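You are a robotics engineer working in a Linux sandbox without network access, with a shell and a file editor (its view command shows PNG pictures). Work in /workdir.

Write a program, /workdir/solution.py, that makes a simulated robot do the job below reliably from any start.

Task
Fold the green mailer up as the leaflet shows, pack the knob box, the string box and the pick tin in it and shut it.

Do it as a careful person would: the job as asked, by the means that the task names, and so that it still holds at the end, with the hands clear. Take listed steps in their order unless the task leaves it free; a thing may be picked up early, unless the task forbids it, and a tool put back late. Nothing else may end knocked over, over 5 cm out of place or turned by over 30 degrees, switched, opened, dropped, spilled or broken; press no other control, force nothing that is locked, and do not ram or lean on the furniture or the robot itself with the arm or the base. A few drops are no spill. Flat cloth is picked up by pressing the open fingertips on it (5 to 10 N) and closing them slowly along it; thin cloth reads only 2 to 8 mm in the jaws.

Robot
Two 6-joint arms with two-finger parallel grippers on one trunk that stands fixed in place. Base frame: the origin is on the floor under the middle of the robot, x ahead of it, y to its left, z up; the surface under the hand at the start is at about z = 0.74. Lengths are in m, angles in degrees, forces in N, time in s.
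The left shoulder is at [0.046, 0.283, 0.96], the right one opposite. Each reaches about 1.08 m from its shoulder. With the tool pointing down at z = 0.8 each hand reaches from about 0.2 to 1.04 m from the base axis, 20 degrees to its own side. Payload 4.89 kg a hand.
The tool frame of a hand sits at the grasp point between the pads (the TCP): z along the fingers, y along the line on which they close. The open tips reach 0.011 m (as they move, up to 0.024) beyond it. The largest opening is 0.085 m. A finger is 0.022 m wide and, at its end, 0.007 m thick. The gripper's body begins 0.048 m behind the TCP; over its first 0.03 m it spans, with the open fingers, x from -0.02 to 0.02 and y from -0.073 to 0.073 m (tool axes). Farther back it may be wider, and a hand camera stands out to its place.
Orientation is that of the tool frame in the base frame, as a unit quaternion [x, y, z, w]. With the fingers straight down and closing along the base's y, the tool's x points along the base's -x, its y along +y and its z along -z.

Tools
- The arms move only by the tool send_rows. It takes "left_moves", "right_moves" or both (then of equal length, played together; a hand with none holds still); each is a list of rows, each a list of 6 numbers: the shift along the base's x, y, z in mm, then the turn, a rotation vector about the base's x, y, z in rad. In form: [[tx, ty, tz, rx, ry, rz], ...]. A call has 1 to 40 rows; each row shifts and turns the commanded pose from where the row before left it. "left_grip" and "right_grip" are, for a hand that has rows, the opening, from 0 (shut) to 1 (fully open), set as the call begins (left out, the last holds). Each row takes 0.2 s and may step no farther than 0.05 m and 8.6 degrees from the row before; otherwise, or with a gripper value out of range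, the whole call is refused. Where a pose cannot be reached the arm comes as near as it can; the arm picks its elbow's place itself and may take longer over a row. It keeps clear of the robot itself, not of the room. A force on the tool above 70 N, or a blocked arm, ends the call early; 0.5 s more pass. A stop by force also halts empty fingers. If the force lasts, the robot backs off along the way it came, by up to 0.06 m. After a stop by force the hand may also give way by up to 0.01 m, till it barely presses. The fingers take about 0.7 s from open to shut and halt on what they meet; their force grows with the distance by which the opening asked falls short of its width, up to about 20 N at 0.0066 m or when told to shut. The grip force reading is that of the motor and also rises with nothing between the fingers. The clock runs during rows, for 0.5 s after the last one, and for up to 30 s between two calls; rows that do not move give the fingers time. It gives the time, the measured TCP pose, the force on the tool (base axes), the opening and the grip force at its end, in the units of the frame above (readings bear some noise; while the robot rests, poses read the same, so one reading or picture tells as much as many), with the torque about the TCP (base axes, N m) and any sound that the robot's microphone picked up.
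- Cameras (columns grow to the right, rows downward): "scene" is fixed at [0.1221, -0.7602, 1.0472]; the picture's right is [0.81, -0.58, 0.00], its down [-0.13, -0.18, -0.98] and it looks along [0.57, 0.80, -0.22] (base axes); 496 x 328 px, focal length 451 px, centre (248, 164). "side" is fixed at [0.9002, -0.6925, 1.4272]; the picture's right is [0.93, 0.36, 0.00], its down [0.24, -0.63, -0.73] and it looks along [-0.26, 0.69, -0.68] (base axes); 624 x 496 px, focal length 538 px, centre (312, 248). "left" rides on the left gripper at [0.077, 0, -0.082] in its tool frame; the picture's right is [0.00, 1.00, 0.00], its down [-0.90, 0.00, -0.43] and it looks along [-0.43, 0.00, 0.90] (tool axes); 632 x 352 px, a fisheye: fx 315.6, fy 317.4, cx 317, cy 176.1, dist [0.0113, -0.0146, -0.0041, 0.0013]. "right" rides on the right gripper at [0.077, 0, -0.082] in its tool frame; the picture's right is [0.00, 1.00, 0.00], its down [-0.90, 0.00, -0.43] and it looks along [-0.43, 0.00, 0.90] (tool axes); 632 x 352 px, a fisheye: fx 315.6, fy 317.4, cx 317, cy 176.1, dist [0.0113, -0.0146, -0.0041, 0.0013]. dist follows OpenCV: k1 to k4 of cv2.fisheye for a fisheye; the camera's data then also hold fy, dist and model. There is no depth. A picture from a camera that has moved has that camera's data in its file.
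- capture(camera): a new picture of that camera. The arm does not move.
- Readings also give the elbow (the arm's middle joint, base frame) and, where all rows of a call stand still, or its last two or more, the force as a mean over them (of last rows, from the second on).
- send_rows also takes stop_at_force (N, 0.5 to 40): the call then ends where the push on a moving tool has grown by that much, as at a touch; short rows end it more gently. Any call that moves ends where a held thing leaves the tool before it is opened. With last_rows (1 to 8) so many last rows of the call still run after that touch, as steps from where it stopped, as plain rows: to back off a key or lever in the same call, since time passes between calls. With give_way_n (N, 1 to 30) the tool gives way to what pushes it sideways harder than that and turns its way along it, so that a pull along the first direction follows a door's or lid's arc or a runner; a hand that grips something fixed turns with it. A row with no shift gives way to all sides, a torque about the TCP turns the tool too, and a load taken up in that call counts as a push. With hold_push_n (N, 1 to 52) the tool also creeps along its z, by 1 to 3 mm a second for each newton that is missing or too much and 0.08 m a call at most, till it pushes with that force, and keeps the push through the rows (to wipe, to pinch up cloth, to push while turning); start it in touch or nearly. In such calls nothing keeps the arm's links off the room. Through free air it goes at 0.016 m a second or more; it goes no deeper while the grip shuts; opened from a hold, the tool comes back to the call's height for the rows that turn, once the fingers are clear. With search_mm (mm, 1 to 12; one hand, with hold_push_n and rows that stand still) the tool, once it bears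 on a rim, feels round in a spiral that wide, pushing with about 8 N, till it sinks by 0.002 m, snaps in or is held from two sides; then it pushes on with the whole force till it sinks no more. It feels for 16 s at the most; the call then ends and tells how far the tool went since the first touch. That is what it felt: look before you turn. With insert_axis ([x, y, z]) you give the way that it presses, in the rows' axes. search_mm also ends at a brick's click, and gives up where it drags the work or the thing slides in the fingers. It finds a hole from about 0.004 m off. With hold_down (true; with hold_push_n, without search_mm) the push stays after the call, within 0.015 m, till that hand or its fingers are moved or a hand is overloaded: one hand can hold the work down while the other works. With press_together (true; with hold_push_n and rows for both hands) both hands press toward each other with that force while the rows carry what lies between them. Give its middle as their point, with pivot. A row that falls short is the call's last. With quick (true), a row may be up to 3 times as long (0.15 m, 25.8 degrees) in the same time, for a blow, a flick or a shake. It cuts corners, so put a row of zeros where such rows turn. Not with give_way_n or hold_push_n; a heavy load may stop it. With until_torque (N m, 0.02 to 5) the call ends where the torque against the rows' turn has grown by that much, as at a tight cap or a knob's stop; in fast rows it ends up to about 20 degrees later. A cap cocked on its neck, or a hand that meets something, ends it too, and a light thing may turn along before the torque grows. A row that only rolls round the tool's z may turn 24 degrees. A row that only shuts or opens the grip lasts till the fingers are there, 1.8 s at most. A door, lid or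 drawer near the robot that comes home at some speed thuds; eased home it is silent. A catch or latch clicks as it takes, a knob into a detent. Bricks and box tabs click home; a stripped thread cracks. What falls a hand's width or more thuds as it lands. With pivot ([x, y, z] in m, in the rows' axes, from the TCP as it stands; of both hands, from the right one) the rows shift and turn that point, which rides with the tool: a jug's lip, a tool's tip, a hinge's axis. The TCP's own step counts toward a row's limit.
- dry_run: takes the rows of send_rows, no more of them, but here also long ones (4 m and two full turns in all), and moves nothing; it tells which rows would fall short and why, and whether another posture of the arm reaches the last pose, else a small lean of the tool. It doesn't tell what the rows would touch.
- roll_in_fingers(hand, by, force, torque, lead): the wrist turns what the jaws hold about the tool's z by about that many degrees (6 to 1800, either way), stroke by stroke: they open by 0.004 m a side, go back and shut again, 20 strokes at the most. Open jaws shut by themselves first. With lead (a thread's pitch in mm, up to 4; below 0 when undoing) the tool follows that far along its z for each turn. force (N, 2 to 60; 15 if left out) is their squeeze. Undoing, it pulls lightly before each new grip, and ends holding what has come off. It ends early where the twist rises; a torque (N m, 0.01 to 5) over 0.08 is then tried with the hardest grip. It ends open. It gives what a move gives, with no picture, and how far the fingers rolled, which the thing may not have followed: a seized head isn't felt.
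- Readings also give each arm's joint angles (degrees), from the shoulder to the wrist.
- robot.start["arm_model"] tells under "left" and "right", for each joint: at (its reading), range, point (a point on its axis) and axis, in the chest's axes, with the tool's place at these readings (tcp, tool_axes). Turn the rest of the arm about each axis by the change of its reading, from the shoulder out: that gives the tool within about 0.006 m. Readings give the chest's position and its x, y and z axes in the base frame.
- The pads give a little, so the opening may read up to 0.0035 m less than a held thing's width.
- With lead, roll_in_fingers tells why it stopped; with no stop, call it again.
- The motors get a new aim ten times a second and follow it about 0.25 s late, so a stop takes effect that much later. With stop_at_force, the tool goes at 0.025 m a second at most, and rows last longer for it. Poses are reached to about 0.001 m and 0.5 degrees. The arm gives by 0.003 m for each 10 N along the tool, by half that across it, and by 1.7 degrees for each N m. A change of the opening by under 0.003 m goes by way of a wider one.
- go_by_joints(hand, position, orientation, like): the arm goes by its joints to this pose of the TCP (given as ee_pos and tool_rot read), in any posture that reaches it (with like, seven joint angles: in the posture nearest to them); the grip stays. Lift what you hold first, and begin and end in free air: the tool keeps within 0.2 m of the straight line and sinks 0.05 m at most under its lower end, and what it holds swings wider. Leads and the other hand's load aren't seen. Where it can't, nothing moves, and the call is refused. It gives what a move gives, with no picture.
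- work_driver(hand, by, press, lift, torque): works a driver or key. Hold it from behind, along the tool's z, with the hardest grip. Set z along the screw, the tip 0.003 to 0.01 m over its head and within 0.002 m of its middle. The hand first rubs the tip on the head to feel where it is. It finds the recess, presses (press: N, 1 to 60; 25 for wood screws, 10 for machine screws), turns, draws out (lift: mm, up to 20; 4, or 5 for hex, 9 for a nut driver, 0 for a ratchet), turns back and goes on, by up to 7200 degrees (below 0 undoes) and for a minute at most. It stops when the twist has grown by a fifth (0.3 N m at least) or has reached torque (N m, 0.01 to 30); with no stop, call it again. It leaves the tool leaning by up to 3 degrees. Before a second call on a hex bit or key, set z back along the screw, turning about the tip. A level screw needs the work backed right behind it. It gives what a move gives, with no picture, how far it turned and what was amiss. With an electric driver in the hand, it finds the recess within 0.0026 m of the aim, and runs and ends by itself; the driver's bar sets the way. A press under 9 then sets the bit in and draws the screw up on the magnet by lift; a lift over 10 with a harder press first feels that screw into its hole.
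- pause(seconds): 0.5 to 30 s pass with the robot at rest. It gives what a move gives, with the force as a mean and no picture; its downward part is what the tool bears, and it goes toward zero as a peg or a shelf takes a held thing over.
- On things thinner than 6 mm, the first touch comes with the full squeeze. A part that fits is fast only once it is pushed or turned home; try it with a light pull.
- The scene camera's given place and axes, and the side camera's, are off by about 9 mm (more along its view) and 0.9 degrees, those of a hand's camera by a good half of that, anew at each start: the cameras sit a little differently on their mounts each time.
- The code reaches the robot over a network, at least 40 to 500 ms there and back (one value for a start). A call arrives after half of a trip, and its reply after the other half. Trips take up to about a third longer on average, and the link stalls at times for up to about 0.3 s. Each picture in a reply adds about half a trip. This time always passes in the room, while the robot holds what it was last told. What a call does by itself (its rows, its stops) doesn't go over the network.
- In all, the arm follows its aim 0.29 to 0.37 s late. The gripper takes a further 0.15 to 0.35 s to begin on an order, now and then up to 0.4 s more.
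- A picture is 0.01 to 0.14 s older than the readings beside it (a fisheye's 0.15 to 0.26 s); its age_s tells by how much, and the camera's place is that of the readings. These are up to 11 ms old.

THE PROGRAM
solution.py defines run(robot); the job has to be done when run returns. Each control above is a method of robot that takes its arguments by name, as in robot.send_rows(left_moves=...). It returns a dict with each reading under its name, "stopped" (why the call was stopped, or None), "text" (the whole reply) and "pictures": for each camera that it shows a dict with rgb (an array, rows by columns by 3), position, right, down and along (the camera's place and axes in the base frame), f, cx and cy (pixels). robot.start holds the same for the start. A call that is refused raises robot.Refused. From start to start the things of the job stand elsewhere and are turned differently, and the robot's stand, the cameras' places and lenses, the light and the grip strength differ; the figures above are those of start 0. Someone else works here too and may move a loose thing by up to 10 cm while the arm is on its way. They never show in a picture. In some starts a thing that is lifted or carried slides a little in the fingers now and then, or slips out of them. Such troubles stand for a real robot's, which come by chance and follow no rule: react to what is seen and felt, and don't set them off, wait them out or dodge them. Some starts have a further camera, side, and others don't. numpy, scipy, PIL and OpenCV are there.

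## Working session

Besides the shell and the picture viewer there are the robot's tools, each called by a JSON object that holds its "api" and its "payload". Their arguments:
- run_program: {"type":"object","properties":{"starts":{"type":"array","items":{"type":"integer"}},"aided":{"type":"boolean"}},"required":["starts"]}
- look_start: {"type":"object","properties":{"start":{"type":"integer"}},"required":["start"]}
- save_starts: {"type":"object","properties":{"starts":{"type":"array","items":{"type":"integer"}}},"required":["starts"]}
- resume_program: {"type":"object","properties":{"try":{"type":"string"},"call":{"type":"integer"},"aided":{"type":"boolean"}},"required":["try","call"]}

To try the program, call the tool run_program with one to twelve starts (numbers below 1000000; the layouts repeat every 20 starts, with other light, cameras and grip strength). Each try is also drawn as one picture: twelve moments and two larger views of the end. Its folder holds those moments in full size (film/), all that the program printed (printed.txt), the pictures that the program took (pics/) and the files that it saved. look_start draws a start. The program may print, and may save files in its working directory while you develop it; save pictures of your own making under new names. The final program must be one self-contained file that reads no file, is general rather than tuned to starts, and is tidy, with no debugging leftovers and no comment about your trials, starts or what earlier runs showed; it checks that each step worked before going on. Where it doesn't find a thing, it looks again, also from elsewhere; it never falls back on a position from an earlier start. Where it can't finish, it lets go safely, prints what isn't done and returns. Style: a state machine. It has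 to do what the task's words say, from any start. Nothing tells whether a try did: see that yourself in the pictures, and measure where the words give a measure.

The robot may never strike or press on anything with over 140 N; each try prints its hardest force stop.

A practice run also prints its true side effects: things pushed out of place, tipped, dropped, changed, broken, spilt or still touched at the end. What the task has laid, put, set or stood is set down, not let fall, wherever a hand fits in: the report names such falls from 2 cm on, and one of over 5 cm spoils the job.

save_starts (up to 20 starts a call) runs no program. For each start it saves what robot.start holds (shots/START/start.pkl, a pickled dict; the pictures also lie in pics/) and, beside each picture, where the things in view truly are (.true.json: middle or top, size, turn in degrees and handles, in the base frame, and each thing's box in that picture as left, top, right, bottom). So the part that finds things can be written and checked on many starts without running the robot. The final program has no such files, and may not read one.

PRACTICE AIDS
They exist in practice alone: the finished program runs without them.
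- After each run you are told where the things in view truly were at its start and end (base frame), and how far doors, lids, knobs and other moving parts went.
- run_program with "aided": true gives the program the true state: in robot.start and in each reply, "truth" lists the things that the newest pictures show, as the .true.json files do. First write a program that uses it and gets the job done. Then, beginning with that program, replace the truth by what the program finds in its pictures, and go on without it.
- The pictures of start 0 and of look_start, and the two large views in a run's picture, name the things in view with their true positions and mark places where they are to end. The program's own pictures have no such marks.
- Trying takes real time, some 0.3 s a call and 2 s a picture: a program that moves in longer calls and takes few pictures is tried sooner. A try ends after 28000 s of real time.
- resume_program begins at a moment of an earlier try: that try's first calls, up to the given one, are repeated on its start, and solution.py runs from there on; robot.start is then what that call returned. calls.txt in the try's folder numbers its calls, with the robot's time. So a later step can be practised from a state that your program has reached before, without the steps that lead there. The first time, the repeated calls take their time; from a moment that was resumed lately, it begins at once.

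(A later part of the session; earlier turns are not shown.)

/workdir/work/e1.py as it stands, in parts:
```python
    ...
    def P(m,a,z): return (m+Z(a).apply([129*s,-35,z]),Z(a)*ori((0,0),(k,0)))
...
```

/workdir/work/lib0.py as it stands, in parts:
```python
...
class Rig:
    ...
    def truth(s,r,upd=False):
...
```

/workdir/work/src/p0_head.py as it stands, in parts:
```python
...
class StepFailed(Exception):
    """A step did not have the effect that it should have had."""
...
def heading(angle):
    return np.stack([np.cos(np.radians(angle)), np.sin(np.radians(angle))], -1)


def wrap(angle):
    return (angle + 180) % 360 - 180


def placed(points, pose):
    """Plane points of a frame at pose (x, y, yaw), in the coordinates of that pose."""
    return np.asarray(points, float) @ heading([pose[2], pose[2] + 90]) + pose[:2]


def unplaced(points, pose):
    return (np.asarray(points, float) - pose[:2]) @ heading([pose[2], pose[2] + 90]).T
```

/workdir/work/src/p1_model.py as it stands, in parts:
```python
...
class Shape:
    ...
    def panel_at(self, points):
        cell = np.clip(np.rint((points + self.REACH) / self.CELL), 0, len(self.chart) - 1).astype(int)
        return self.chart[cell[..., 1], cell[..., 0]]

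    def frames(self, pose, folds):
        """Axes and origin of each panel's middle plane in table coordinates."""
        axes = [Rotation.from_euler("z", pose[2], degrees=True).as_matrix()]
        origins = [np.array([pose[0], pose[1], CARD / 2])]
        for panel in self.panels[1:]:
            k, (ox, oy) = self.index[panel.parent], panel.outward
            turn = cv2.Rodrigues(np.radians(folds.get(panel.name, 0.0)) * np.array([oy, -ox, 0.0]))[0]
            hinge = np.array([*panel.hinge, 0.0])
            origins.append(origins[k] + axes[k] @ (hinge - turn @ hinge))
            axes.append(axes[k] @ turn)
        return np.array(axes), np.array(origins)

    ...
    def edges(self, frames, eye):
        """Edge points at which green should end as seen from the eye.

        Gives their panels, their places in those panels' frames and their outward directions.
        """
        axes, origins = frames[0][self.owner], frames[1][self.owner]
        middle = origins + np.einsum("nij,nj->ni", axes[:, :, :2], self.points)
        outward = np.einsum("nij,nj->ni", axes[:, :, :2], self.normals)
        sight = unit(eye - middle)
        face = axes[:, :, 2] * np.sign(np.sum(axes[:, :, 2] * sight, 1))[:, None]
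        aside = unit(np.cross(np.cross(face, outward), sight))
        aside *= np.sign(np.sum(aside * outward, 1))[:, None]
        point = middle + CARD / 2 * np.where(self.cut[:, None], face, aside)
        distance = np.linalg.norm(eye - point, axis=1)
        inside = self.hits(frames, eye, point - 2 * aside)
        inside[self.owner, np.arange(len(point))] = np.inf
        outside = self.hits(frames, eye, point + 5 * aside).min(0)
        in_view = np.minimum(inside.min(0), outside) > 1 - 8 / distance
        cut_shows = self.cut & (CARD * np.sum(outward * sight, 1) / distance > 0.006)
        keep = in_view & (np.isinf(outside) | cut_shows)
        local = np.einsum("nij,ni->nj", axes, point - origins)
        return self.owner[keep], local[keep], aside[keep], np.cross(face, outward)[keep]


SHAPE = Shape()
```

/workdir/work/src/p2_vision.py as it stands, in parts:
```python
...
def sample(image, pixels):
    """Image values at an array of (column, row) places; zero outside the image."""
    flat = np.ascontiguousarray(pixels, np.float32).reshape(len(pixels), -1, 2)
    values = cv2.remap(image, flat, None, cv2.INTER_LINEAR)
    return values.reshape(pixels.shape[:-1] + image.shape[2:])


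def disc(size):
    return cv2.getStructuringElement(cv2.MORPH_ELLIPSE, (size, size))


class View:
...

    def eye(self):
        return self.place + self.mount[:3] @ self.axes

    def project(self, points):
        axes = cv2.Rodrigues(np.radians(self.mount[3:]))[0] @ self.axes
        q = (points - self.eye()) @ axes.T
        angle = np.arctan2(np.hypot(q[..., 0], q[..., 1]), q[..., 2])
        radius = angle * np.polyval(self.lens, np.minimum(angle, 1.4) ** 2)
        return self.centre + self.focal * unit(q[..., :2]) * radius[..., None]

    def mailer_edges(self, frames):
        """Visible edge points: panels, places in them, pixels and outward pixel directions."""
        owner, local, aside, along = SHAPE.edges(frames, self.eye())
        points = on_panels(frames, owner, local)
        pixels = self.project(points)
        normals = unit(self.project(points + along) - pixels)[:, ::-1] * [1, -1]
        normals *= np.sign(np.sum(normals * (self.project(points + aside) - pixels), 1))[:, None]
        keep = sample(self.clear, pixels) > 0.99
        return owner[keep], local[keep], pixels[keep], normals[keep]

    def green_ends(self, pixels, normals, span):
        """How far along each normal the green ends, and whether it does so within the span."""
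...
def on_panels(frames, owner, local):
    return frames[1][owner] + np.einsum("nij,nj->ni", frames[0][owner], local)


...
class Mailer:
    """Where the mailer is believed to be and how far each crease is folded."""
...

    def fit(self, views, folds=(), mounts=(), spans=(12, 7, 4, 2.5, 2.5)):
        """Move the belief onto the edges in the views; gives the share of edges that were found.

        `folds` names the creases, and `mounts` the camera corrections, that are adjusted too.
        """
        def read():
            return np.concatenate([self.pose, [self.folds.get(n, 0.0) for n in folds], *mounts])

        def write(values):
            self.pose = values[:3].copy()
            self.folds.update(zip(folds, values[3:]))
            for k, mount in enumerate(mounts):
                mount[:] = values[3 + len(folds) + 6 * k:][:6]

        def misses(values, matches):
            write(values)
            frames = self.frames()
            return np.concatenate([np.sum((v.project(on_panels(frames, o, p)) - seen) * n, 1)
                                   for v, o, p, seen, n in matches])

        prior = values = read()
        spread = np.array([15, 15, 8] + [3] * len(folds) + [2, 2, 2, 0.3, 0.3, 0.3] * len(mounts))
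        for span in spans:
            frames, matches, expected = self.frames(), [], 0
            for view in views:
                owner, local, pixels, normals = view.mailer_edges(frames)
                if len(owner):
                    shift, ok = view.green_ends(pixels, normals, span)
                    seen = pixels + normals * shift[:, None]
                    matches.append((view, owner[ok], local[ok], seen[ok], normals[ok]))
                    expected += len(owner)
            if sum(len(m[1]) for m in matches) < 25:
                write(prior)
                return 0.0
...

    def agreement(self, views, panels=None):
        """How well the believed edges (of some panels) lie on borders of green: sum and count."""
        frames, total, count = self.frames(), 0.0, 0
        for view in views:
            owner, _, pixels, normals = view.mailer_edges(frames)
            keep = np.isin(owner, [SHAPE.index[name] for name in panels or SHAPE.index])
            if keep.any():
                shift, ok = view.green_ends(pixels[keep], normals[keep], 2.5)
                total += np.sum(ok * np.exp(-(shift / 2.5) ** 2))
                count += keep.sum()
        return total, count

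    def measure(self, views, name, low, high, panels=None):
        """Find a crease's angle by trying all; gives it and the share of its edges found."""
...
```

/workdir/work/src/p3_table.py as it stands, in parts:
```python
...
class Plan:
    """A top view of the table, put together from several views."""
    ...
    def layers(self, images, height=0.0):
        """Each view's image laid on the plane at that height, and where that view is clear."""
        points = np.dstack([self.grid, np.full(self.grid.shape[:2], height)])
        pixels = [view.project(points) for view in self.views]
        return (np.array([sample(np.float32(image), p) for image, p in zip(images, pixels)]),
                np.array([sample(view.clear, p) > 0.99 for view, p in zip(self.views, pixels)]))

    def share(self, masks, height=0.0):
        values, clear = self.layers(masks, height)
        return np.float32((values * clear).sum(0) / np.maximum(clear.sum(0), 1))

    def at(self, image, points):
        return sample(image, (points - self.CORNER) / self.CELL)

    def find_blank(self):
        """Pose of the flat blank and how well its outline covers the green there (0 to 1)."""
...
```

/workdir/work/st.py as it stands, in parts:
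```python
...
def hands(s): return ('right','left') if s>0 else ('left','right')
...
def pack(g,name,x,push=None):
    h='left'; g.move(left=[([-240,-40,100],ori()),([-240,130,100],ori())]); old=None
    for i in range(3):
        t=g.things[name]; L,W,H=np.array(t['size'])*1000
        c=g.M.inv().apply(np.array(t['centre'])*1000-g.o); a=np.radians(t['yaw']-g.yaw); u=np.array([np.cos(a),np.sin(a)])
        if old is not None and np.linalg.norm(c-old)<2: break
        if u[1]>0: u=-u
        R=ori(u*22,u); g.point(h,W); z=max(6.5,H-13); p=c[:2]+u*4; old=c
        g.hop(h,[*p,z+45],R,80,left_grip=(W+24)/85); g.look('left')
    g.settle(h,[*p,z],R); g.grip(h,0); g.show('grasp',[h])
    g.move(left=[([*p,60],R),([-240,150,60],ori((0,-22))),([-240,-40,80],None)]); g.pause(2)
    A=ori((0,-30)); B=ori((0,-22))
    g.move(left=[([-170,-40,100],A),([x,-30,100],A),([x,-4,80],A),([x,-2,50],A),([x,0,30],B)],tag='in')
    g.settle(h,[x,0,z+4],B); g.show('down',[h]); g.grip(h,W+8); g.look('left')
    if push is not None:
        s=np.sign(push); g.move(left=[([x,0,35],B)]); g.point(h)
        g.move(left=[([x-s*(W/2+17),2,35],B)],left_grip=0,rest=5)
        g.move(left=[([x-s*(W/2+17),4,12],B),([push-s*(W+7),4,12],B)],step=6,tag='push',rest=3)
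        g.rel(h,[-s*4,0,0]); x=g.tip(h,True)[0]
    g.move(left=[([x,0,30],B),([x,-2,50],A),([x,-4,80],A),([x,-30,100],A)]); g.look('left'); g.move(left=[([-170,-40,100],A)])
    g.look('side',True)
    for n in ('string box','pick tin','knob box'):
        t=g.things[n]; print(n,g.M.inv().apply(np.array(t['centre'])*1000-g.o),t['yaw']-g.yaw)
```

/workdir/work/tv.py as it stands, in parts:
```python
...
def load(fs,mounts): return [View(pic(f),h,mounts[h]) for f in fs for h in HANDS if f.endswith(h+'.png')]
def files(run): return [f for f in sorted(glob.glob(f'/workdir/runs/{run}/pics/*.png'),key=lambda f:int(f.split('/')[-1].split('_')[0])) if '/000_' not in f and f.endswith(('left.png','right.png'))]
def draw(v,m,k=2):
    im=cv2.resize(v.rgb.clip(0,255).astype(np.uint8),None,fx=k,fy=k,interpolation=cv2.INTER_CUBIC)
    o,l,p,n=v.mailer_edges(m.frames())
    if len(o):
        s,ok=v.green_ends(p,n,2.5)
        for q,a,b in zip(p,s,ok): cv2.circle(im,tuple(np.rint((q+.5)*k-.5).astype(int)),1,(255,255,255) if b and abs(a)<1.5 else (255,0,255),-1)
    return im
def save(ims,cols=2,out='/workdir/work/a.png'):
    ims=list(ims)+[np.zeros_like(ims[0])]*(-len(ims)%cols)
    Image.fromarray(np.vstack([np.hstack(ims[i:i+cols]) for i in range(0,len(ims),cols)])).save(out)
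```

View /workdir/work/a.png

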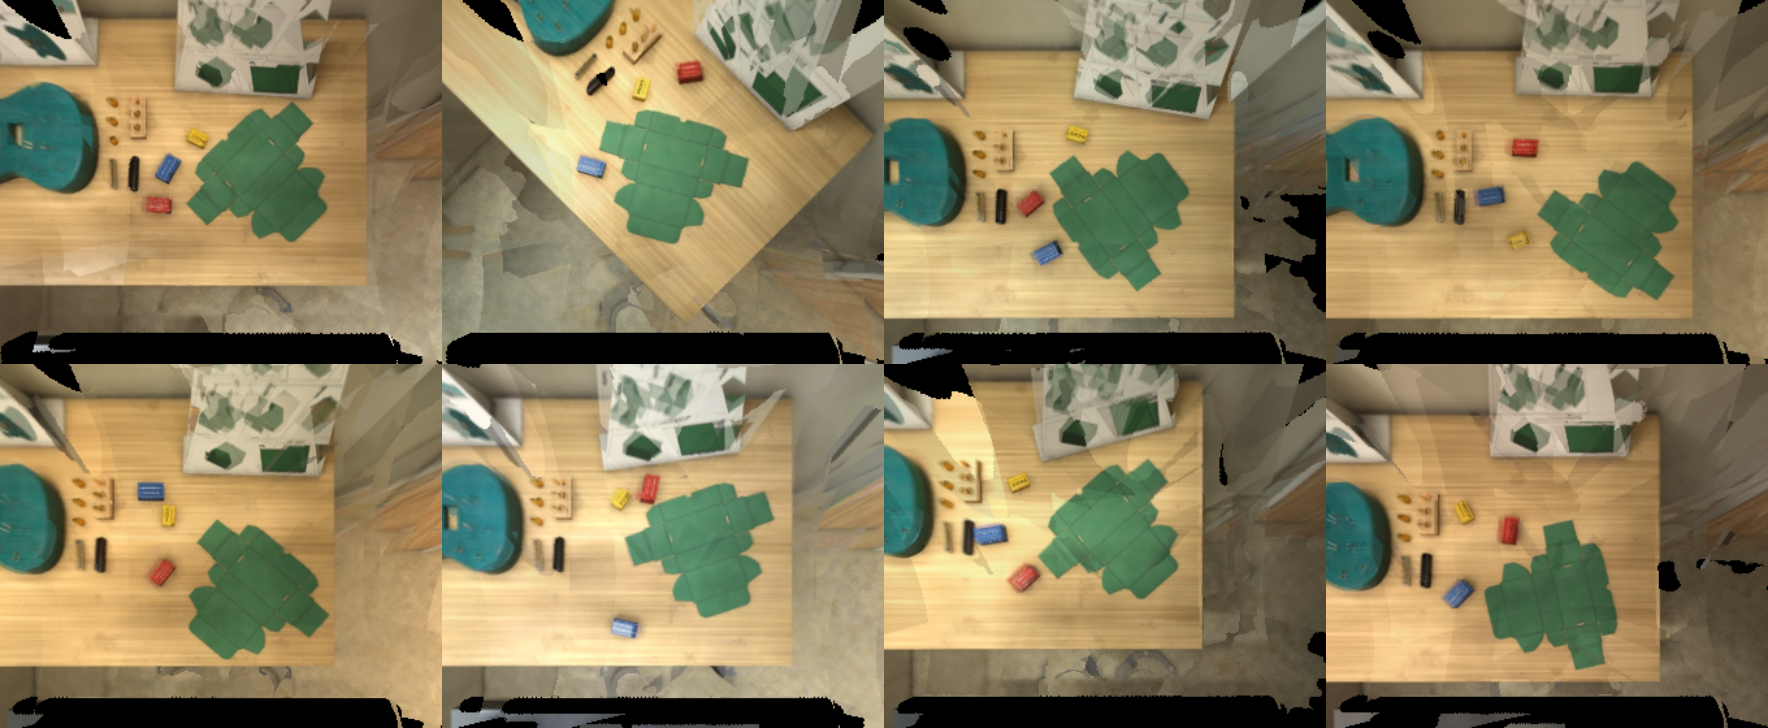

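```bash
cd /workdir/work; cat >> src/p3_table.py <<'E'

    def find_corner(self, pose):
        """Pose of the table's near right corner (x away from the robot, y to its left)."""
        warmth, clear = self.layers([np.log(np.maximum(2 * v.rgb[..., 0] - v.rgb[..., 2], 30))
                                     for v in self.views])
        hidden = ~ndimage.binary_erosion(clear, np.ones((1, 5, 5)))
        rise = np.dstack([np.ma.median(np.ma.array(ndimage.gaussian_filter(
            warmth, (0, 1, 1), order), mask=hidden), 0).filled(0) for order in ((0, 0, 1), (0, 1, 0))])
        steps = np.arange(-800, 600, self.CELL)
        offsets = np.dstack(np.meshgrid(steps, steps))
        results = []
        for yaw in range(-80, 81):
            frame = np.array([*pose[:2], yaw])
            inward = np.clip(self.at(np.float32(rise), placed(offsets, frame))
                             @ heading([yaw, yaw + 90]).T, -0.06, 0.06)
            score = sum(ndimage.uniform_filter1d(inward[..., k], 151, k, origin=-75) for k in (0, 1))
            least = unplaced(placed(SHAPE.points, pose), frame).min(0)
            _, best, _, (column, row) = cv2.minMaxLoc(score * np.all(offsets < least + 40, -1))
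            results.append((best, *placed(offsets[row, column], frame), yaw))
        return np.array(max(results)[1:])

    def bare_wood(self):
        masks = []
        for view in self.views:
            red, blue = view.tint()
            palest = np.where(view.rgb[..., 0] > 245, 0.42, 0.24)
            masks.append((abs(red) < 0.22) & (blue - red < palest) & (blue > -0.3))
        return self.share(masks) > 0.34

    def find_item(self, item):
        """Pose of the item where most of its colour shows, or None."""
        colour = self.share([item.colour(*view.tint()) for view in self.views], item.height * 0.8)
        spot = ndimage.gaussian_filter(colour, 4) - 1.5 * ndimage.gaussian_filter(colour, 12)
        for _ in range(3):
            _, best, _, (column, row) = cv2.minMaxLoc(spot)
            pose = fit_item(item, self.views, self.grid[row, column]) if best > 0.04 else None
            if pose is not None:
                return pose
            cv2.circle(spot, (column, row), 10, 0, -1)
        return None


Item = namedtuple("Item", "name length width height colour")
STRING_BOX = Item("string box", 78, 46, 18, lambda red, blue: (blue > 0.55) & (red < -0.25))
PICK_TIN = Item("pick tin", 60, 40, 17, lambda red, blue: (blue < -0.22) & (abs(red + 0.05) < 0.17))
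KNOB_BOX = Item("knob box", 74, 44, 22, lambda red, blue: (red > 0.2) & (blue > 0.05))
ITEMS = (STRING_BOX, PICK_TIN, KNOB_BOX)


def lattice(x0, x1, y0, y1, step=8):
    return np.array([(x, y) for x in np.linspace(x0, x1, 2 + int((x1 - x0) / step))
                     for y in np.linspace(y0, y1, 2 + int((y1 - y0) / step))])


def footprint(item, pose, margin=0):
    x, y = item.length / 2 + margin, item.width / 2 + margin
    return placed(lattice(-x, x, -y, y), pose)


def fit_item(item, views, near, floor=0.0):
    """Pose of an item lying flat near a place, from its outline in the views; None if it isn't."""
    sides = np.repeat([(1, 0), (-1, 0), (0, 1), (0, -1)], 7, 0)
    size = np.array([item.length, item.width]) / 2
    rim = (sides + sides[:, ::-1] * np.tile(np.linspace(-0.75, 0.75, 7), 4)[:, None]) * size
    corner = np.asarray(near) - 90
    patch = np.dstack([*np.meshgrid(*(corner[:, None] + np.arange(181))),
                       np.full((181, 181), floor + item.height)])
    seen = []
    for view in views:
        pixels = view.project(patch)
        clear = sample(view.clear, pixels)
        if clear[60:120, 60:120].mean() > 0.6:
            colour = sample(np.float32(item.colour(*view.tint())), pixels)
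            seen.append((view.eye(), np.dstack([np.log(sample(view.rgb, pixels) + 20), colour, clear])))

    def scores(shifts, yaw):
        total = weight = 1e-6
        outward = placed(sides, (0, 0, yaw))
        top = placed(rim, (*near, yaw)) + shifts[:, None]
        for eye, image in seen:
            facing = np.sum((eye[:2] - top) * outward, -1, keepdims=True) > 0
            edge = top + facing * (eye[:2] - top) * item.height / (eye[2] - floor) - corner
            inner, outer = sample(image, edge - 2 * outward), sample(image, edge + 2 * outward)
            contrast = np.tanh(np.linalg.norm((inner - outer)[..., :3], axis=-1) / 0.5)
            beyond = sample(image, edge + 4 * outward)[..., 3]
            total = total + np.sum(contrast * (1 - 0.7 * beyond) * outer[..., 4], 1)
            weight = weight + np.sum(0.75 * outer[..., 4] + 0.25, 1)
        return total / weight

    if not seen:
        return None
    best = (0, 0, 0, 0)
    for span, step, turns in ((20, 2.5, range(0, 180, 6)), (2.5, 0.8, range(-5, 6))):
        shifts, results = lattice(-span, span, -span, span, step) + best[1:3], []
        for yaw in best[3] + np.array(turns):
            score = scores(shifts, yaw)
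            results.append((score.max(), *shifts[score.argmax()], yaw))
        best = max(results)
    DEBUG.append(round(best[0], 2))
    return np.array([*(near + np.array(best[1:3])), best[3]]) if best[0] > 0.45 else None
E
python - <<'E'
s=open('src/p2_vision.py').read()
s=s.replace('''    def eye(self):''','''    def tint(self):
        """Log ratios of red and of blue to green, less those of the table's wood."""
        level = np.log((self.rgb + 10) / np.float32(self.wood + 10))
        return level[..., 0] - level[..., 1], level[..., 2] - level[..., 1]

    def eye(self):''')
open('src/p2_vision.py','w').write(s)
E
echo 'DEBUG=[]
def truth(s):
    seen={}
    for f in glob.glob(f"/workdir/shots/{s%20}/pics/*.true.json"):
        for t in json.load(open(f))["things"]:
            if "yaw" in t and "centre" in t: seen[t["name"]]=np.array([t["centre"][0]*1000,t["centre"][1]*1000,t["yaw"]])
    return seen' >> tv.py
cat > t4.py <<'E'
exec(open('/workdir/work/tv.py').read())
ims=[]
for s in (100,102,105,108,109,112,113,117):
    M={h:np.zeros(6) for h in HANDS}; V=load(files(f'036_start{s}'),M)[:6]; P=Plan(V); m=Mailer(P.find_blank()[0]); m.fit(V,mounts=list(M.values()))
    t=time.time(); c=P.find_corner(m.pose); t1=time.time(); w=P.bare_wood(); im=np.dstack([w*200]*3).astype(np.uint8); T=truth(s); e=[]; DEBUG.clear()
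    px=lambda p:np.rint((p-P.CORNER)/4).astype(np.int32)
    cv2.polylines(im,[px(placed([(800,0),(0,0),(0,900)],c))],False,(255,0,0))
    for it in ITEMS:
        p=P.find_item(it)
        if p is not None: d=p-T[it.name]; d[2]=(d[2]+90)%180-90; e.append(d); cv2.polylines(im,[cv2.convexHull(px(footprint(it,p)))],True,(0,255,0))
    print(s,c,*e,*DEBUG,f'{t1-t:.1f} {time.time()-t1:.1f}')
    ims.append(im.transpose(1,0,2)[::-1,::-1])
save(ims,4)
M={h:np.zeros(6) for h in HANDS}
for n,it in (('279',STRING_BOX),('299',PICK_TIN),('320',KNOB_BOX),('299',STRING_BOX),('320',PICK_TIN),('279',KNOB_BOX)):
    DEBUG.clear(); print(it.name,Plan(load([f'/workdir/runs/035_start14/pics/{n}_left.png'],M)).find_item(it),*DEBUG)
E
python t4.py
```

```text
100 [ 322.6 -490.8    0. ] [0.5 0.9 0. ] [ 0.5  0.5 -1. ] [1.1 0.8 1. ] 0.88 0.65 0.75 1.6 1.1
102 [ 202.  -114.4  -45. ] [1.1 0.9 0. ] [ 2.9 -0.5 -1. ] [ 2.1  0.2 -1. ] 0.75 0.58 0.83 1.7 0.9
105 [ 221.8 -434.9    0. ] [0.9 1.2 1. ] [1.2 0.8 1. ] [0.8 1.1 1. ] 0.79 0.58 0.76 1.6 0.9
108 [ 218.8 -490.6    0. ] [-0.8  1.2  0. ] [-0.5  0.5  1. ] [0.8 0.1 0. ] 0.82 0.6 0.87 1.6 1.1
109 [ 269.1 -391.     0. ] [0.2 0.1 0. ] [0.2 0.2 1. ] [-0.5  0.6  0. ] 0.83 0.62 0.8 1.6 1.0
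112 [ 270.3 -437.6    0. ] [-0.5  0.8  0. ] [ 0.2  0.5 -1. ] [0.5 0.5 0. ] 0.74 0.5 0.76 1.6 1.0
113 [ 320.5 -344.5    0. ] [0.5 3.3 0. ] [2.2 0.5 1. ] [-0.2 -1.2  1. ] 0.8 0.63 0.78 1.8 0.9
117 [ 222.6 -385.1    0. ] [0.  2.7 0. ] [1.2 1.5 0. ] [1.2 0.8 1. ] 0.79 0.59 0.82 1.6 1.1
string box [721.1  48.1  27. ] 0.85
pick tin [623.9  97.5 116. ] 0.86
knob box [459.4 172.3  39. ] 0.88
string box [674.5  -3.4  37. ] 0.81
pick tin [733.8 291.2  37. ] 0.5
knob box None
```

View /workdir/work/a.png

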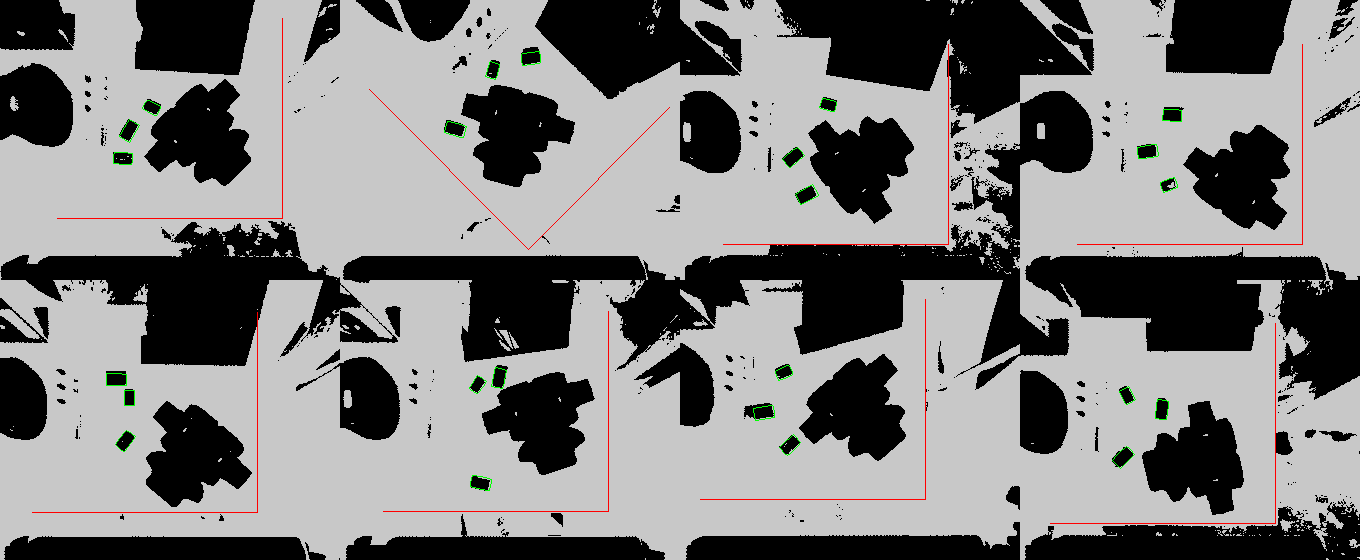

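```bash
cd /workdir/work; python - <<'E'
s=open('src/p3_table.py').read()
s=s.replace('''    def find_corner(self, pose):
        """Pose of the table's near right corner (x away from the robot, y to its left)."""
        warmth''','''    def rise(self):
        """Slope toward brighter wood, as far as most views agree on it."""
        warmth''')
s=s.replace('''        rise = np.dstack([np.ma''','''        return np.dstack([np.ma''')
s=s.replace('''        steps = np.arange(-800, 600, self.CELL)
''','''
    def find_corner(self, pose):
        """Pose of the table's near right corner (x away from the robot, y to its left)."""
        rise = np.float32(self.rise())
        steps = np.arange(-800, 600, self.CELL)
''').replace("self.at(np.float32(rise), placed","self.at(rise, placed")
s=s.replace('''            masks.append((abs(red) < 0.22) & (blue - red < palest) & (blue > -0.3))
        return self.share(masks) > 0.34
''','''            masks.append((abs(red) < 0.22) & (blue - red < palest) & (blue > -0.3)
                         & (view.rgb[..., 0] > 0.45 * view.wood[0]))
        wood = self.layers(masks)[0].sum(0)
        pictured = self.layers([np.ones_like(mask) for mask in masks])[0].sum(0)
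        return (wood > 0.3 * pictured) & (np.linalg.norm(self.rise(), axis=-1) < 0.05)
''')
s=s.replace('''    DEBUG.append(round(best[0], 2))
    return np.array([*(near + np.array(best[1:3])), best[3]]) if best[0] > 0.45 else None
''','''    pose = np.array([*(near + np.array(best[1:3])), best[3]])
    coloured = max(sample(image, footprint(item, pose, -2) - corner)[:, 3].mean() for _, image in seen)
    DEBUG.append((round(float(best[0]), 2), round(float(coloured), 2)))
    return pose if best[0] > 0.35 and best[0] + coloured / 2 > 0.75 else None
''')
open('src/p3_table.py','w').write(s)
E
python t4.py | cut -c1-140; cp a.png b.png
cat > t5.py <<'E'
exec(open('/workdir/work/tv.py').read())
W={'front':88,'back':84,'tuck':45}; E={(n,s):90 for n in ('front ear','back ear') for s in (1,-1)}
S=lambda s:{('outer',s):90,('top',s):88,('inner',s):92}
ims=[]
for f,F,free in (('033_start14/pics/150_right',{**W,('front ear',1):90,('back ear',1):90,('front ear',-1):-39,('back ear',-1):-30},['front','back']),
  ('033_start14/pics/168_left',{**W,**E,'front':92,'back':90},['front','back']),
  ('035_start14/pics/314_left',{**W,**E,'front':91,'back':90,**S(1),**S(-1)},['front','back','lid']),
  ('035_start14/pics/405_left',{**W,**E,'front':90,'back':91,'lid':90,'tuck':90,('wing',1):90,('wing',-1):90,**S(1),**S(-1)},['lid'])):
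    M={h:np.zeros(6) for h in HANDS}; V=load(['/workdir/runs/'+f+'.png'],M); m=Mailer([493,-163,-82]); m.folds=dict(F)
    sh=m.fit(V,free,[V[0].mount]); print(f,m.pose,round(sh,2),[round(m.folds[k],1) for k in free],V[0].mount)
    t=time.time()
    if '150' in f: print([m.measure(V,(n,1),-50,130) for n in ('front ear','back ear')],time.time()-t)
    if '314' in f: print([m.measure(V,('wing',s),-30,130) for s in (1,-1)],time.time()-t)
    ims.append(draw(V[0],m,1.5))
save(ims)
a=Image.open('a.png'); b=Image.open('b.png'); c=Image.new('RGB',(a.width,a.height+b.height)); c.paste(a); c.paste(b,(0,a.height)); c.save('a.png')
E
python t5.py
```

```text
100 [ 322.6 -490.8    0. ] [0.5 0.9 0. ] [ 0.5  0.5 -1. ] [1.1 0.8 1. ] (0.88, 0.78) (0.65, 0.95) (0.75, 0.78) 1.2 1.3
102 [ 202.  -114.4  -45. ] [1.1 0.9 0. ] [ 2.9 -0.5 -1. ] [ 2.1  0.2 -1. ] (0.75, 0.48) (0.58, 0.95) (0.83, 0.65) 1.8 0.7
105 [ 221.8 -434.9    0. ] [0.9 1.2 1. ] [1.2 0.8 1. ] [0.8 1.1 1. ] (0.79, 0.72) (0.58, 0.97) (0.76, 0.93) 1.3 1.0
108 [ 218.8 -490.6    0. ] [-0.8  1.2  0. ] [-0.5  0.5  1. ] [0.8 0.1 0. ] (0.82, 0.73) (0.6, 0.99) (0.87, 0.8) 1.6 1.3
109 [ 269.1 -391.     0. ] [0.2 0.1 0. ] [0.2 0.2 1. ] [-0.5  0.6  0. ] (0.83, 0.75) (0.62, 0.99) (0.8, 0.88) 1.4 1.2
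112 [ 270.3 -437.6    0. ] [-0.5  0.8  0. ] [ 0.2  0.5 -1. ] [0.5 0.5 0. ] (0.74, 0.64) (0.5, 0.96) (0.76, 0.89) 1.6 0.8
113 [ 320.5 -344.5    0. ] [0.5 3.3 0. ] [2.2 0.5 1. ] [-0.2 -1.2  1. ] (0.8, 0.8) (0.63, 0.96) (0.78, 0.84) 1.6 1.1
117 [ 222.6 -385.1    0. ] [0.  2.7 0. ] [1.2 1.5 0. ] [1.2 0.8 1. ] (0.79, 0.79) (0.59, 0.97) (0.82, 0.83) 1.5 1.1
string box [721.1  48.1  27. ] (0.85, 0.64)
pick tin [623.9  97.5 116. ] (0.86, 0.92)
knob box [459.4 172.3  39. ] (0.88, 0.44)
string box [674.5  -3.4  37. ] (0.81, 0.93)
pick tin None (0.5, 0.25) (0.53, 0.11) (0.53, 0.11)
knob box None
033_start14/pics/150_right [ 487.7 -148.8  -82.5] 0.52 [np.float64(87.8), np.float64(83.3)] [-0.1  3.5 -2.9 -0.1 -0.  -0. ]
[(np.float64(110.0), np.float64(0.7435727737225121)), (np.float64(84.0), np.float64(0.8519934305816292))] 0.2734200954437256
033_start14/pics/168_left [ 484.  -156.8  -81.7] 0.83 [np.float64(91.8), np.float64(89.9)] [ 0.4 -1.2  1.8 -0.  -0.1 -0.1]
035_start14/pics/314_left [ 482.5 -156.4  -82. ] 0.74 [np.float64(90.0), np.float64(89.5), np.float64(-0.2)] [-0.1 -3.7  2.7  0.5 -0.2 -0.3]
[(np.float64(0.0), np.float64(0.9911598592278346)), (np.float64(0.0), np.float64(0.9471669507150839))] 0.3833332061767578
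035_start14/pics/405_left [ 496.8 -156.   -82. ] 0.69 [np.float64(86.8)] [-0.1 -3.   2.9  0.1  0.3  0.3]
```

View /workdir/work/a.png

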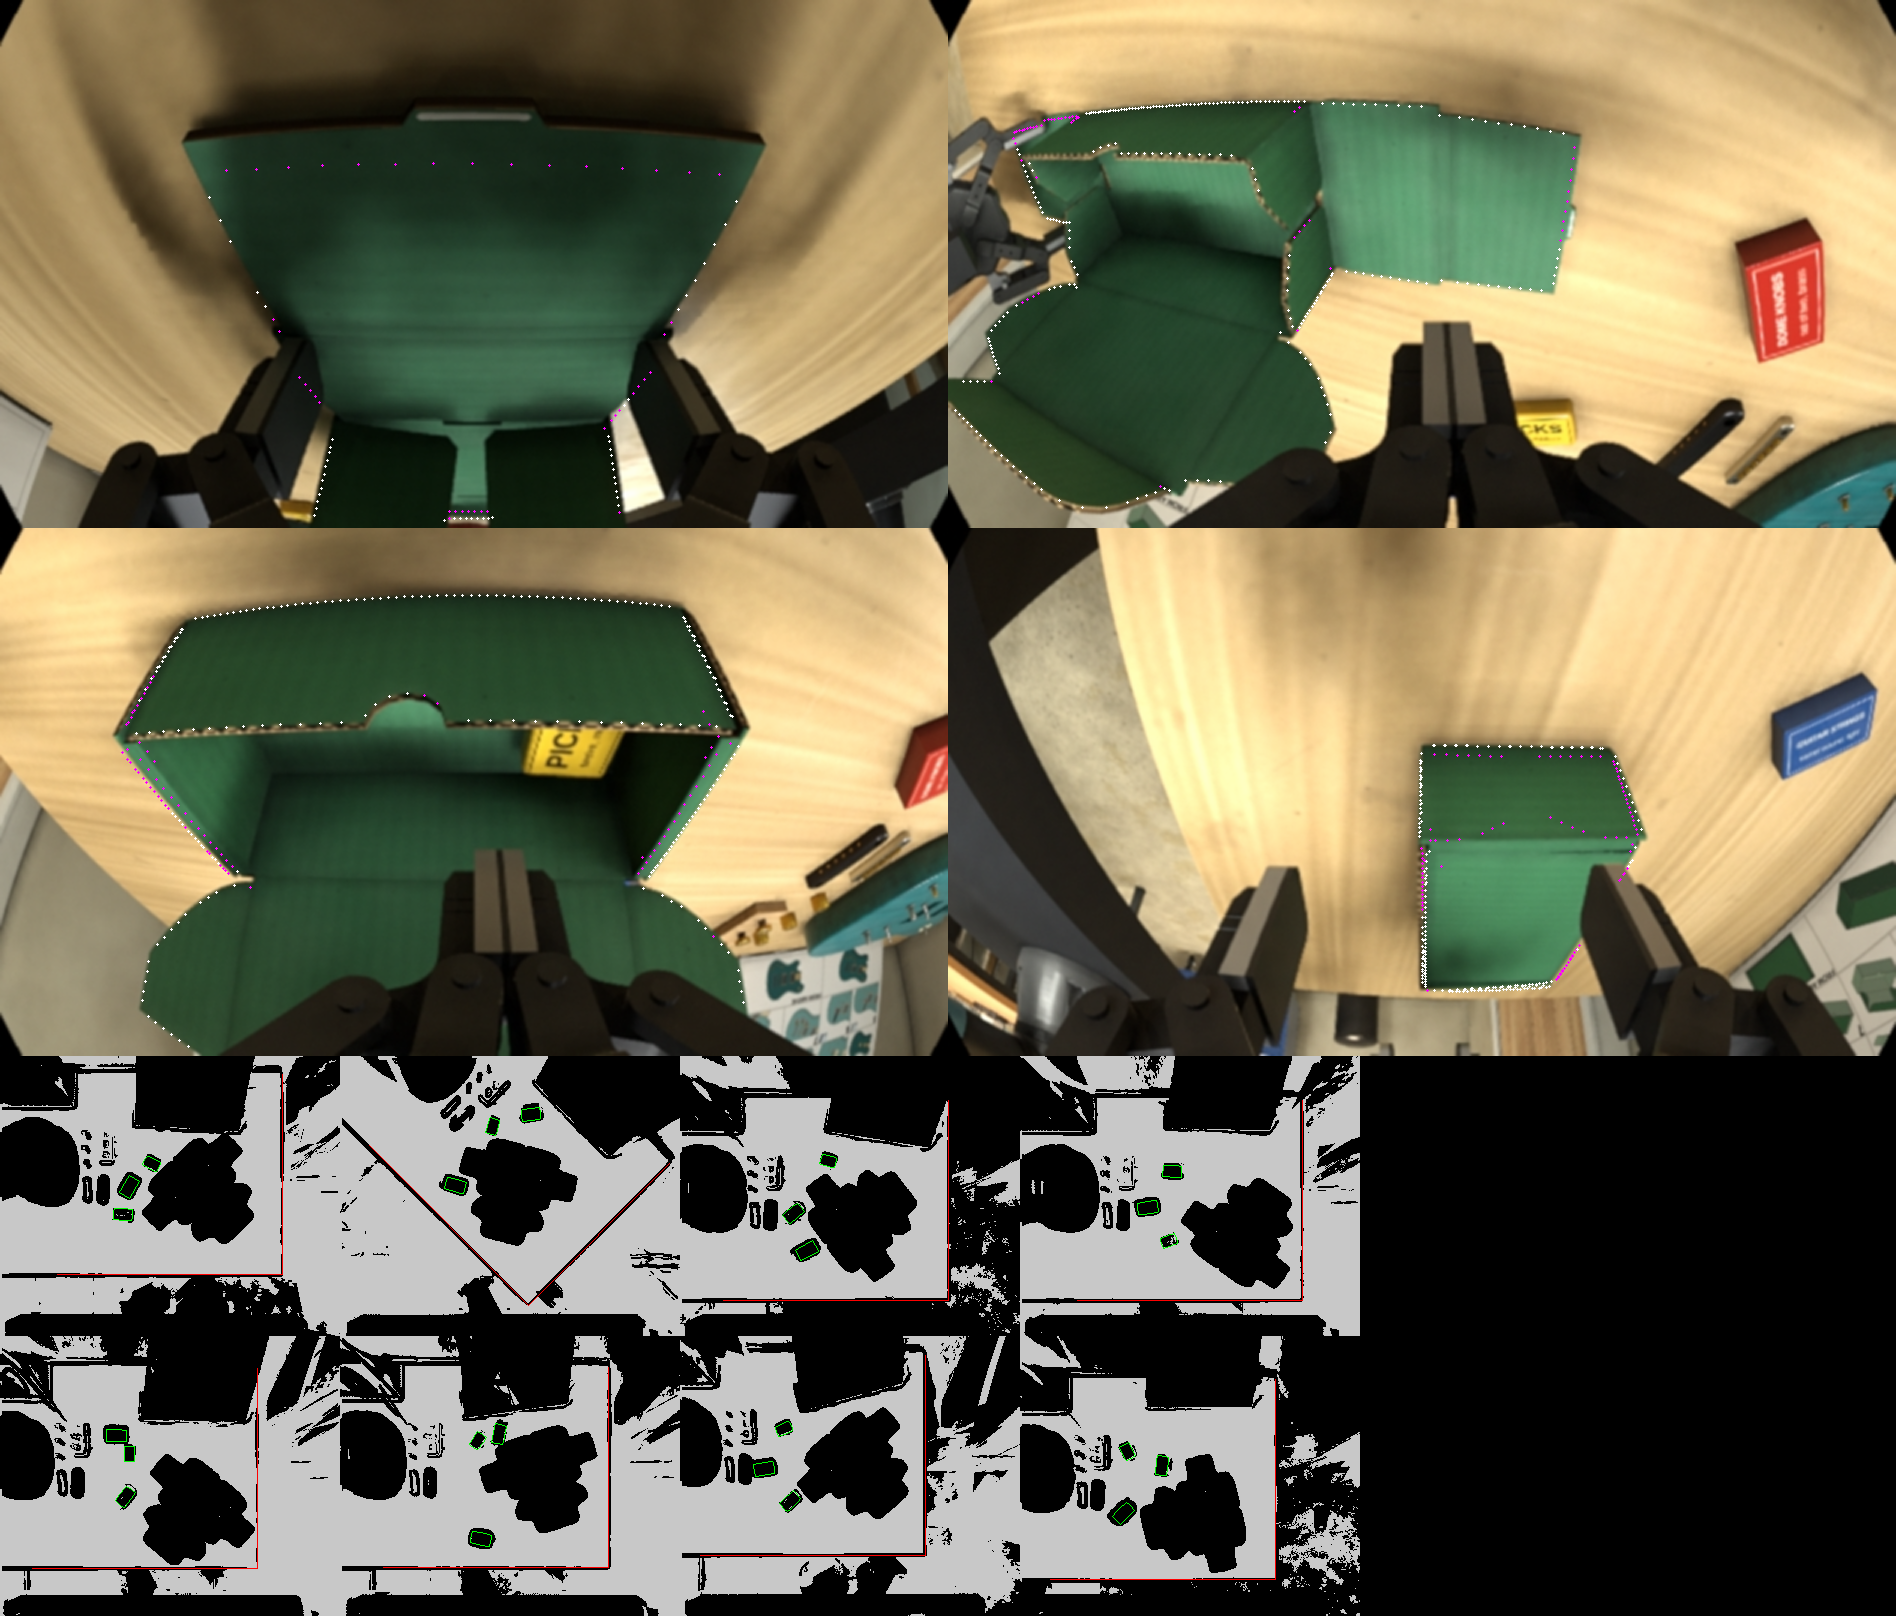

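```bash
cd /workdir/work; python - <<'E'
s=open('src/p1_model.py').read()
s=s.replace("1 - 8 / distance","1 - 4 / distance")
s=s.replace('''        Gives their panels, their places in those panels' frames and their outward directions.
''','''        Gives their panels, their places in those panels' frames, and the directions away
        from the green and along the edge.
''')
s=s.replace('''    def frames(self, pose, folds):''','''    def borne_by(self, names):
        """Indices of the named panels and of all that hang on them."""
        names = set(names)
        for panel in self.panels:
            if panel.parent in names:
                names.add(panel.name)
        return [self.index[name] for name in names]

    def frames(self, pose, folds):''')
open('src/p1_model.py','w').write(s)
s=open('src/p2_vision.py').read()
s=s.replace('''    def mailer_edges(self, frames):''','''    def mailer_edges(self, frames, without=()):''')
s=s.replace("keep = sample(self.clear, pixels) > 0.99","keep = (sample(self.clear, pixels) > 0.99) & ~np.isin(owner, without)")
s=s.replace("def fit(self, views, folds=(), mounts=(), spans=(12, 7, 4, 2.5, 2.5)):","def fit(self, views, folds=(), mounts=(), without=()):")
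s=s.replace("for span in spans:","for span in (12, 7, 4, 2.5, 2.5):").replace("owner, local, pixels, normals = view.mailer_edges(frames)","owner, local, pixels, normals = view.mailer_edges(frames, without)")
s=s[:s.index("    def agreement(")]+'''    def measure(self, views, name, low, high):
        """Find a crease's angle by trying all in a range; tells whether its panels were seen."""
        before, borne, results = self.folds.get(name, 0.0), SHAPE.borne_by([name]), []
        others = [i for i in SHAPE.index.values() if i not in borne]
        for angle in np.arange(low, high + 1, 1.0 if len(borne) > 3 else 2.0):
            self.folds[name] = angle
            frames, found, count = self.frames(), 0.0, 0
            for view in views:
                _, _, pixels, normals = view.mailer_edges(frames, others)
                if len(pixels):
                    shift, ok = view.green_ends(pixels, normals, 3)
                    found += np.sum(ok * np.exp(-(shift / 3) ** 2))
                    count += len(pixels)
            results.append((found - 0.25 * count, angle))
        score, angle = max(results)
        self.folds[name] = angle if score > 2 else before
        return score > 2

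    def search(self, view, without=()):
        """Look for the mailer, folded as it is believed to be, all round its believed place."""
        frames = self.frames()
        owner, local, aside, _ = SHAPE.edges(frames, view.eye())
        keep = np.flatnonzero(~np.isin(owner, without))
        keep = keep[::1 + len(keep) // 90]
        probes = on_panels(frames, owner, local)[keep] + aside[keep] * np.array([-6, 6])[:, None, None]
        shifts, results = lattice(-120, 120, -120, 120), []
        for turn in range(-36, 37, 4):
            pose = self.pose + [0, 0, turn]
            moved = np.repeat(probes[None], len(shifts), 0)
            moved[..., :2] = placed(unplaced(probes[..., :2], self.pose), pose) + shifts[:, None, None]
            green = sample(view.green, view.project(moved))
            score = np.sum(green[:, 0] * (1.3 - green[:, 1]), 1)
            results.append((score.max(), *(pose + [*shifts[score.argmax()], 0])))
        self.pose = np.array(max(results)[1:])

    def point(self, name, x, y):
        """Where a point of the flat blank on that panel now is, in mailer coordinates."""
        axes, origins = SHAPE.frames((0, 0, 0), self.folds)
        return origins[SHAPE.index[name]] + axes[SHAPE.index[name]] @ [x, y, 0]
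'''
open('src/p2_vision.py','w').write(s)
E
cat > src/p4_layout.py <<'E'


# ---------------------------------------------------------------- planning the work place

PIVOT = np.array([0.0, 35.0])
NEEDS_TABLE = np.array([(x, y) for s in (1, -1)
                        for x, y in ((250 * s, -45), (250 * s, 10), (230 * s, 50), (145 * s, -115),
                                     (45 * s, -145), (145 * s, 190), (85 * s, 295))])
NEEDS_ROOM = np.vstack([lattice(-365, 365, -65, 25), lattice(-300, 300, -60, 60),
                        lattice(-245, 245, -135, 135), lattice(-160, 160, -150, 290),
                        lattice(-90, 90, 290, 345)])
BEST_WORK_POSE = np.array([495.0, -150.0, -86.0])


def pose_about(pivot, yaw):
    return np.array([*(pivot - placed(PIVOT, (0, 0, yaw))), yaw])


def between(start, end):
    """Poses of the blank on its way from one pose to another."""
    a, b = placed(PIVOT, start), placed(PIVOT, end)
    count = 2 + int(max(np.linalg.norm(b - a) / 15, abs(end[2] - start[2]) / 5))
    return [pose_about(a + (b - a) * t, start[2] + (end[2] - start[2]) * t)
            for t in np.linspace(0, 1, count)]


class Layout:
    """The table's edges and the things on it that have to stay where they are."""

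    def __init__(self, plan, blank, items):
        self.plan, self.corner = Plan([]), plan.find_corner(blank)
        ours = self.distance_to([placed(lattice(-230, 230, -115, 270, 4)[
            SHAPE.panel_at(lattice(-230, 230, -115, 270, 4)) != 255], blank)]) < 16
        ours |= self.distance_to([footprint(item, pose) for item, pose in items.items()]) < 22
        taken = ~plan.bare_wood() & ~ours & (self.inset(plan.grid) > 16)
        labels, _ = ndimage.label(taken)
        taken &= np.bincount(labels.ravel())[labels] > 8
        self.room = self.distance_to([plan.grid[taken]])
        self.headroom = self.distance_to([plan.grid[ndimage.binary_opening(taken, disc(21))]])

    def distance_to(self, point_sets):
        marks = np.ones(self.plan.grid.shape[:2], np.uint8)
        for points in point_sets:
            cells = np.rint((points - Plan.CORNER) / Plan.CELL).astype(int)
            cells = cells[np.all((cells >= 0) & (cells < Plan.SIZE), 1)]
            marks[cells[:, 1], cells[:, 0]] = 0
        return np.float32(Plan.CELL) * np.minimum(cv2.distanceTransform(marks, cv2.DIST_L2, 5), 250)

    def inset(self, points):
        return unplaced(points, self.corner).min(-1)

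    def least(self, distances, points):
        return 1000 - self.plan.at(1000 - distances, points).max()

    def work_pose(self, items):
        """A pose for the blank with its lid away from the robot and room for both hands."""
        gaps = [self.distance_to([footprint(item, pose)]) for item, pose in items.items()]
        poses = np.array([(*shift, turn) for shift in lattice(-90, 180, -180, 200, 10)
                          for turn in range(-40, 41, 4)]) + BEST_WORK_POSE
        costs = np.linalg.norm((poses - BEST_WORK_POSE) * [1, 0.4, 4], axis=1)
        best = (np.inf, None)
        for cost, pose in zip(np.sort(costs), poses[np.argsort(costs)]):
            if cost >= best[0]:
                break
            if self.inset(placed(NEEDS_TABLE, pose)).min() < 10:
                continue
            zone = placed(NEEDS_ROOM, pose)
            if self.least(self.room, zone) > 15:
                cost += 45 * sum(self.least(gap, zone) < 12 for gap in gaps)
                best = min(best, (cost, tuple(pose)))
        if best[1] is None:
            raise StepFailed("no room to fold the mailer was found")
        return np.array(best[1])

    def route(self, start, goal, items):
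        """Poses by which the blank slides to a free place, turns there and slides to the goal."""
        gaps = [self.distance_to([footprint(item, pose)]) for item, pose in items.items()]
        turn = wrap(goal[2] - start[2])
        ends, results = [placed(PIVOT, start), placed(PIVOT, goal)], []
        for via in np.vstack([ends, ends[1] + lattice(-90, 90, -120, 60, 20)]):
            for by in (turn, turn - 360 * np.sign(turn))[:1 + int(abs(turn) > 140)]:
                stations = [pose_about(place, goal[2] - left)
                            for place, left in ((ends[0], by), (via, by), (via, 0), (ends[1], 0))]
                swept = self.swept(stations)
                cost = (sum(np.linalg.norm(via - end) for end in ends) + 2 * abs(by)
                        + 40 * max(0, -10 - self.inset(swept).min())
                        + 200 * max(0, 20 - self.least(self.room, swept))
                        + 400 * sum(self.least(gap, swept) < 8 for gap in gaps))
                results.append((cost, stations))
        return min(results, key=lambda result: result[0])[1]

    @staticmethod
    def swept(stations):
        return np.vstack([placed(SHAPE.points[SHAPE.cut], pose)
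                          for a, b in zip(stations, stations[1:]) for pose in between(a, b)])

    def parking_pose(self, item, items, keep_free, work_pose):
        """The nearest pose for the item to the left of the work that has room for the fingers."""
        others = [footprint(other, pose) for other, pose in items.items() if other != item]
        room = np.minimum(self.room, self.distance_to(others))
        unused = self.distance_to([keep_free])
        places = placed(lattice(-520, -200, -220, 360, 12), work_pose)
        for place in sorted(places, key=lambda p: np.linalg.norm(p - items[item][:2])):
            pose = np.array([*place, work_pose[2] + 90])
            area = footprint(item, pose)
            if (place[0] > 400 and self.inset(area).min() > 40 and self.least(room, area) > 28
                    and self.least(unused, area) > 20 and self.least(self.headroom, area) > 50):
                return pose
        raise StepFailed(f"no free place for the {item.name} was found")
E
cat > t6.py <<'E'
exec(open('/workdir/work/tv.py').read())
ims=[]
for s in (100,102,105,108,109,112,113,117):
    M={h:np.zeros(6) for h in HANDS}; V=load(files(f'036_start{s}'),M)[:6]; P=Plan(V); m=Mailer(P.find_blank()[0]); m.fit(V,mounts=list(M.values()))
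    I={it:P.find_item(it) for it in ITEMS}; t=time.time(); L=Layout(P,m.pose,I); g=L.work_pose(I); t1=time.time(); r=L.route(m.pose,g,I); t2=time.time()
    im=np.dstack([(L.room>0)*120+(L.headroom>0)*80]*3).astype(np.uint8); px=lambda p:np.clip(np.rint((p-P.CORNER)/4).astype(np.int32),0,[279,339])
    K=np.vstack([L.swept(r),placed(NEEDS_ROOM,g)])
    q=px(L.swept(r)); im[q[:,1],q[:,0]]=(0,160,0); q=px(placed(NEEDS_ROOM,g)); im[q[:,1],q[:,0]]=(255,255,255)
    cv2.polylines(im,[px(placed([(700,0),(0,0),(0,700)],L.corner))],False,(255,0,0)); mv=[]
    for it in ITEMS:
        cv2.polylines(im,[cv2.convexHull(px(footprint(it,I[it])))],True,(255,0,0))
        if L.least(L.distance_to([K]),footprint(it,I[it]))<8:
            I[it]=L.parking_pose(it,I,K,g); mv.append(it.name); cv2.polylines(im,[cv2.convexHull(px(footprint(it,I[it])))],True,(0,0,255))
    print(s,g,r[1],mv,f'{t1-t:.1f} {t2-t1:.1f} {time.time()-t2:.1f}')
    ims.append(im.transpose(1,0,2)[::-1,::-1])
save(ims,4)
E
python t6.py
```

```text
100 [ 491.8 -203.3  -86. ] [ 587.9 -170.6 -226.1] [] 1.1 0.7 0.0
102 [ 511.1 -144.9  -82. ] [ 651.5 -125.    75. ] [] 1.1 0.7 0.0
105 [ 472.5 -164.4  -90. ] [ 486.7 -136.2 -143.6] ['string box'] 1.5 0.2 0.0
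108 [ 491.8 -183.8  -90. ] [ 442.8 -222.6 -125.6] ['pick tin'] 1.6 0.2 0.1
109 [ 482.1 -125.4  -86. ] [ 537.1 -171.    49.6] ['knob box'] 1.3 0.3 0.0
112 [ 511.1 -174.1 -102. ] [ 578.5 -170.4 -251.7] ['knob box'] 1.6 0.7 0.0
113 [491.8 -76.7 -86. ] [ 625.   -63.1 -228.7] ['knob box'] 1.3 0.7 0.0
117 [ 472.5 -115.6  -94. ] [ 479.2 -164.2   12.9] ['string box'] 1.7 0.2 0.0
```

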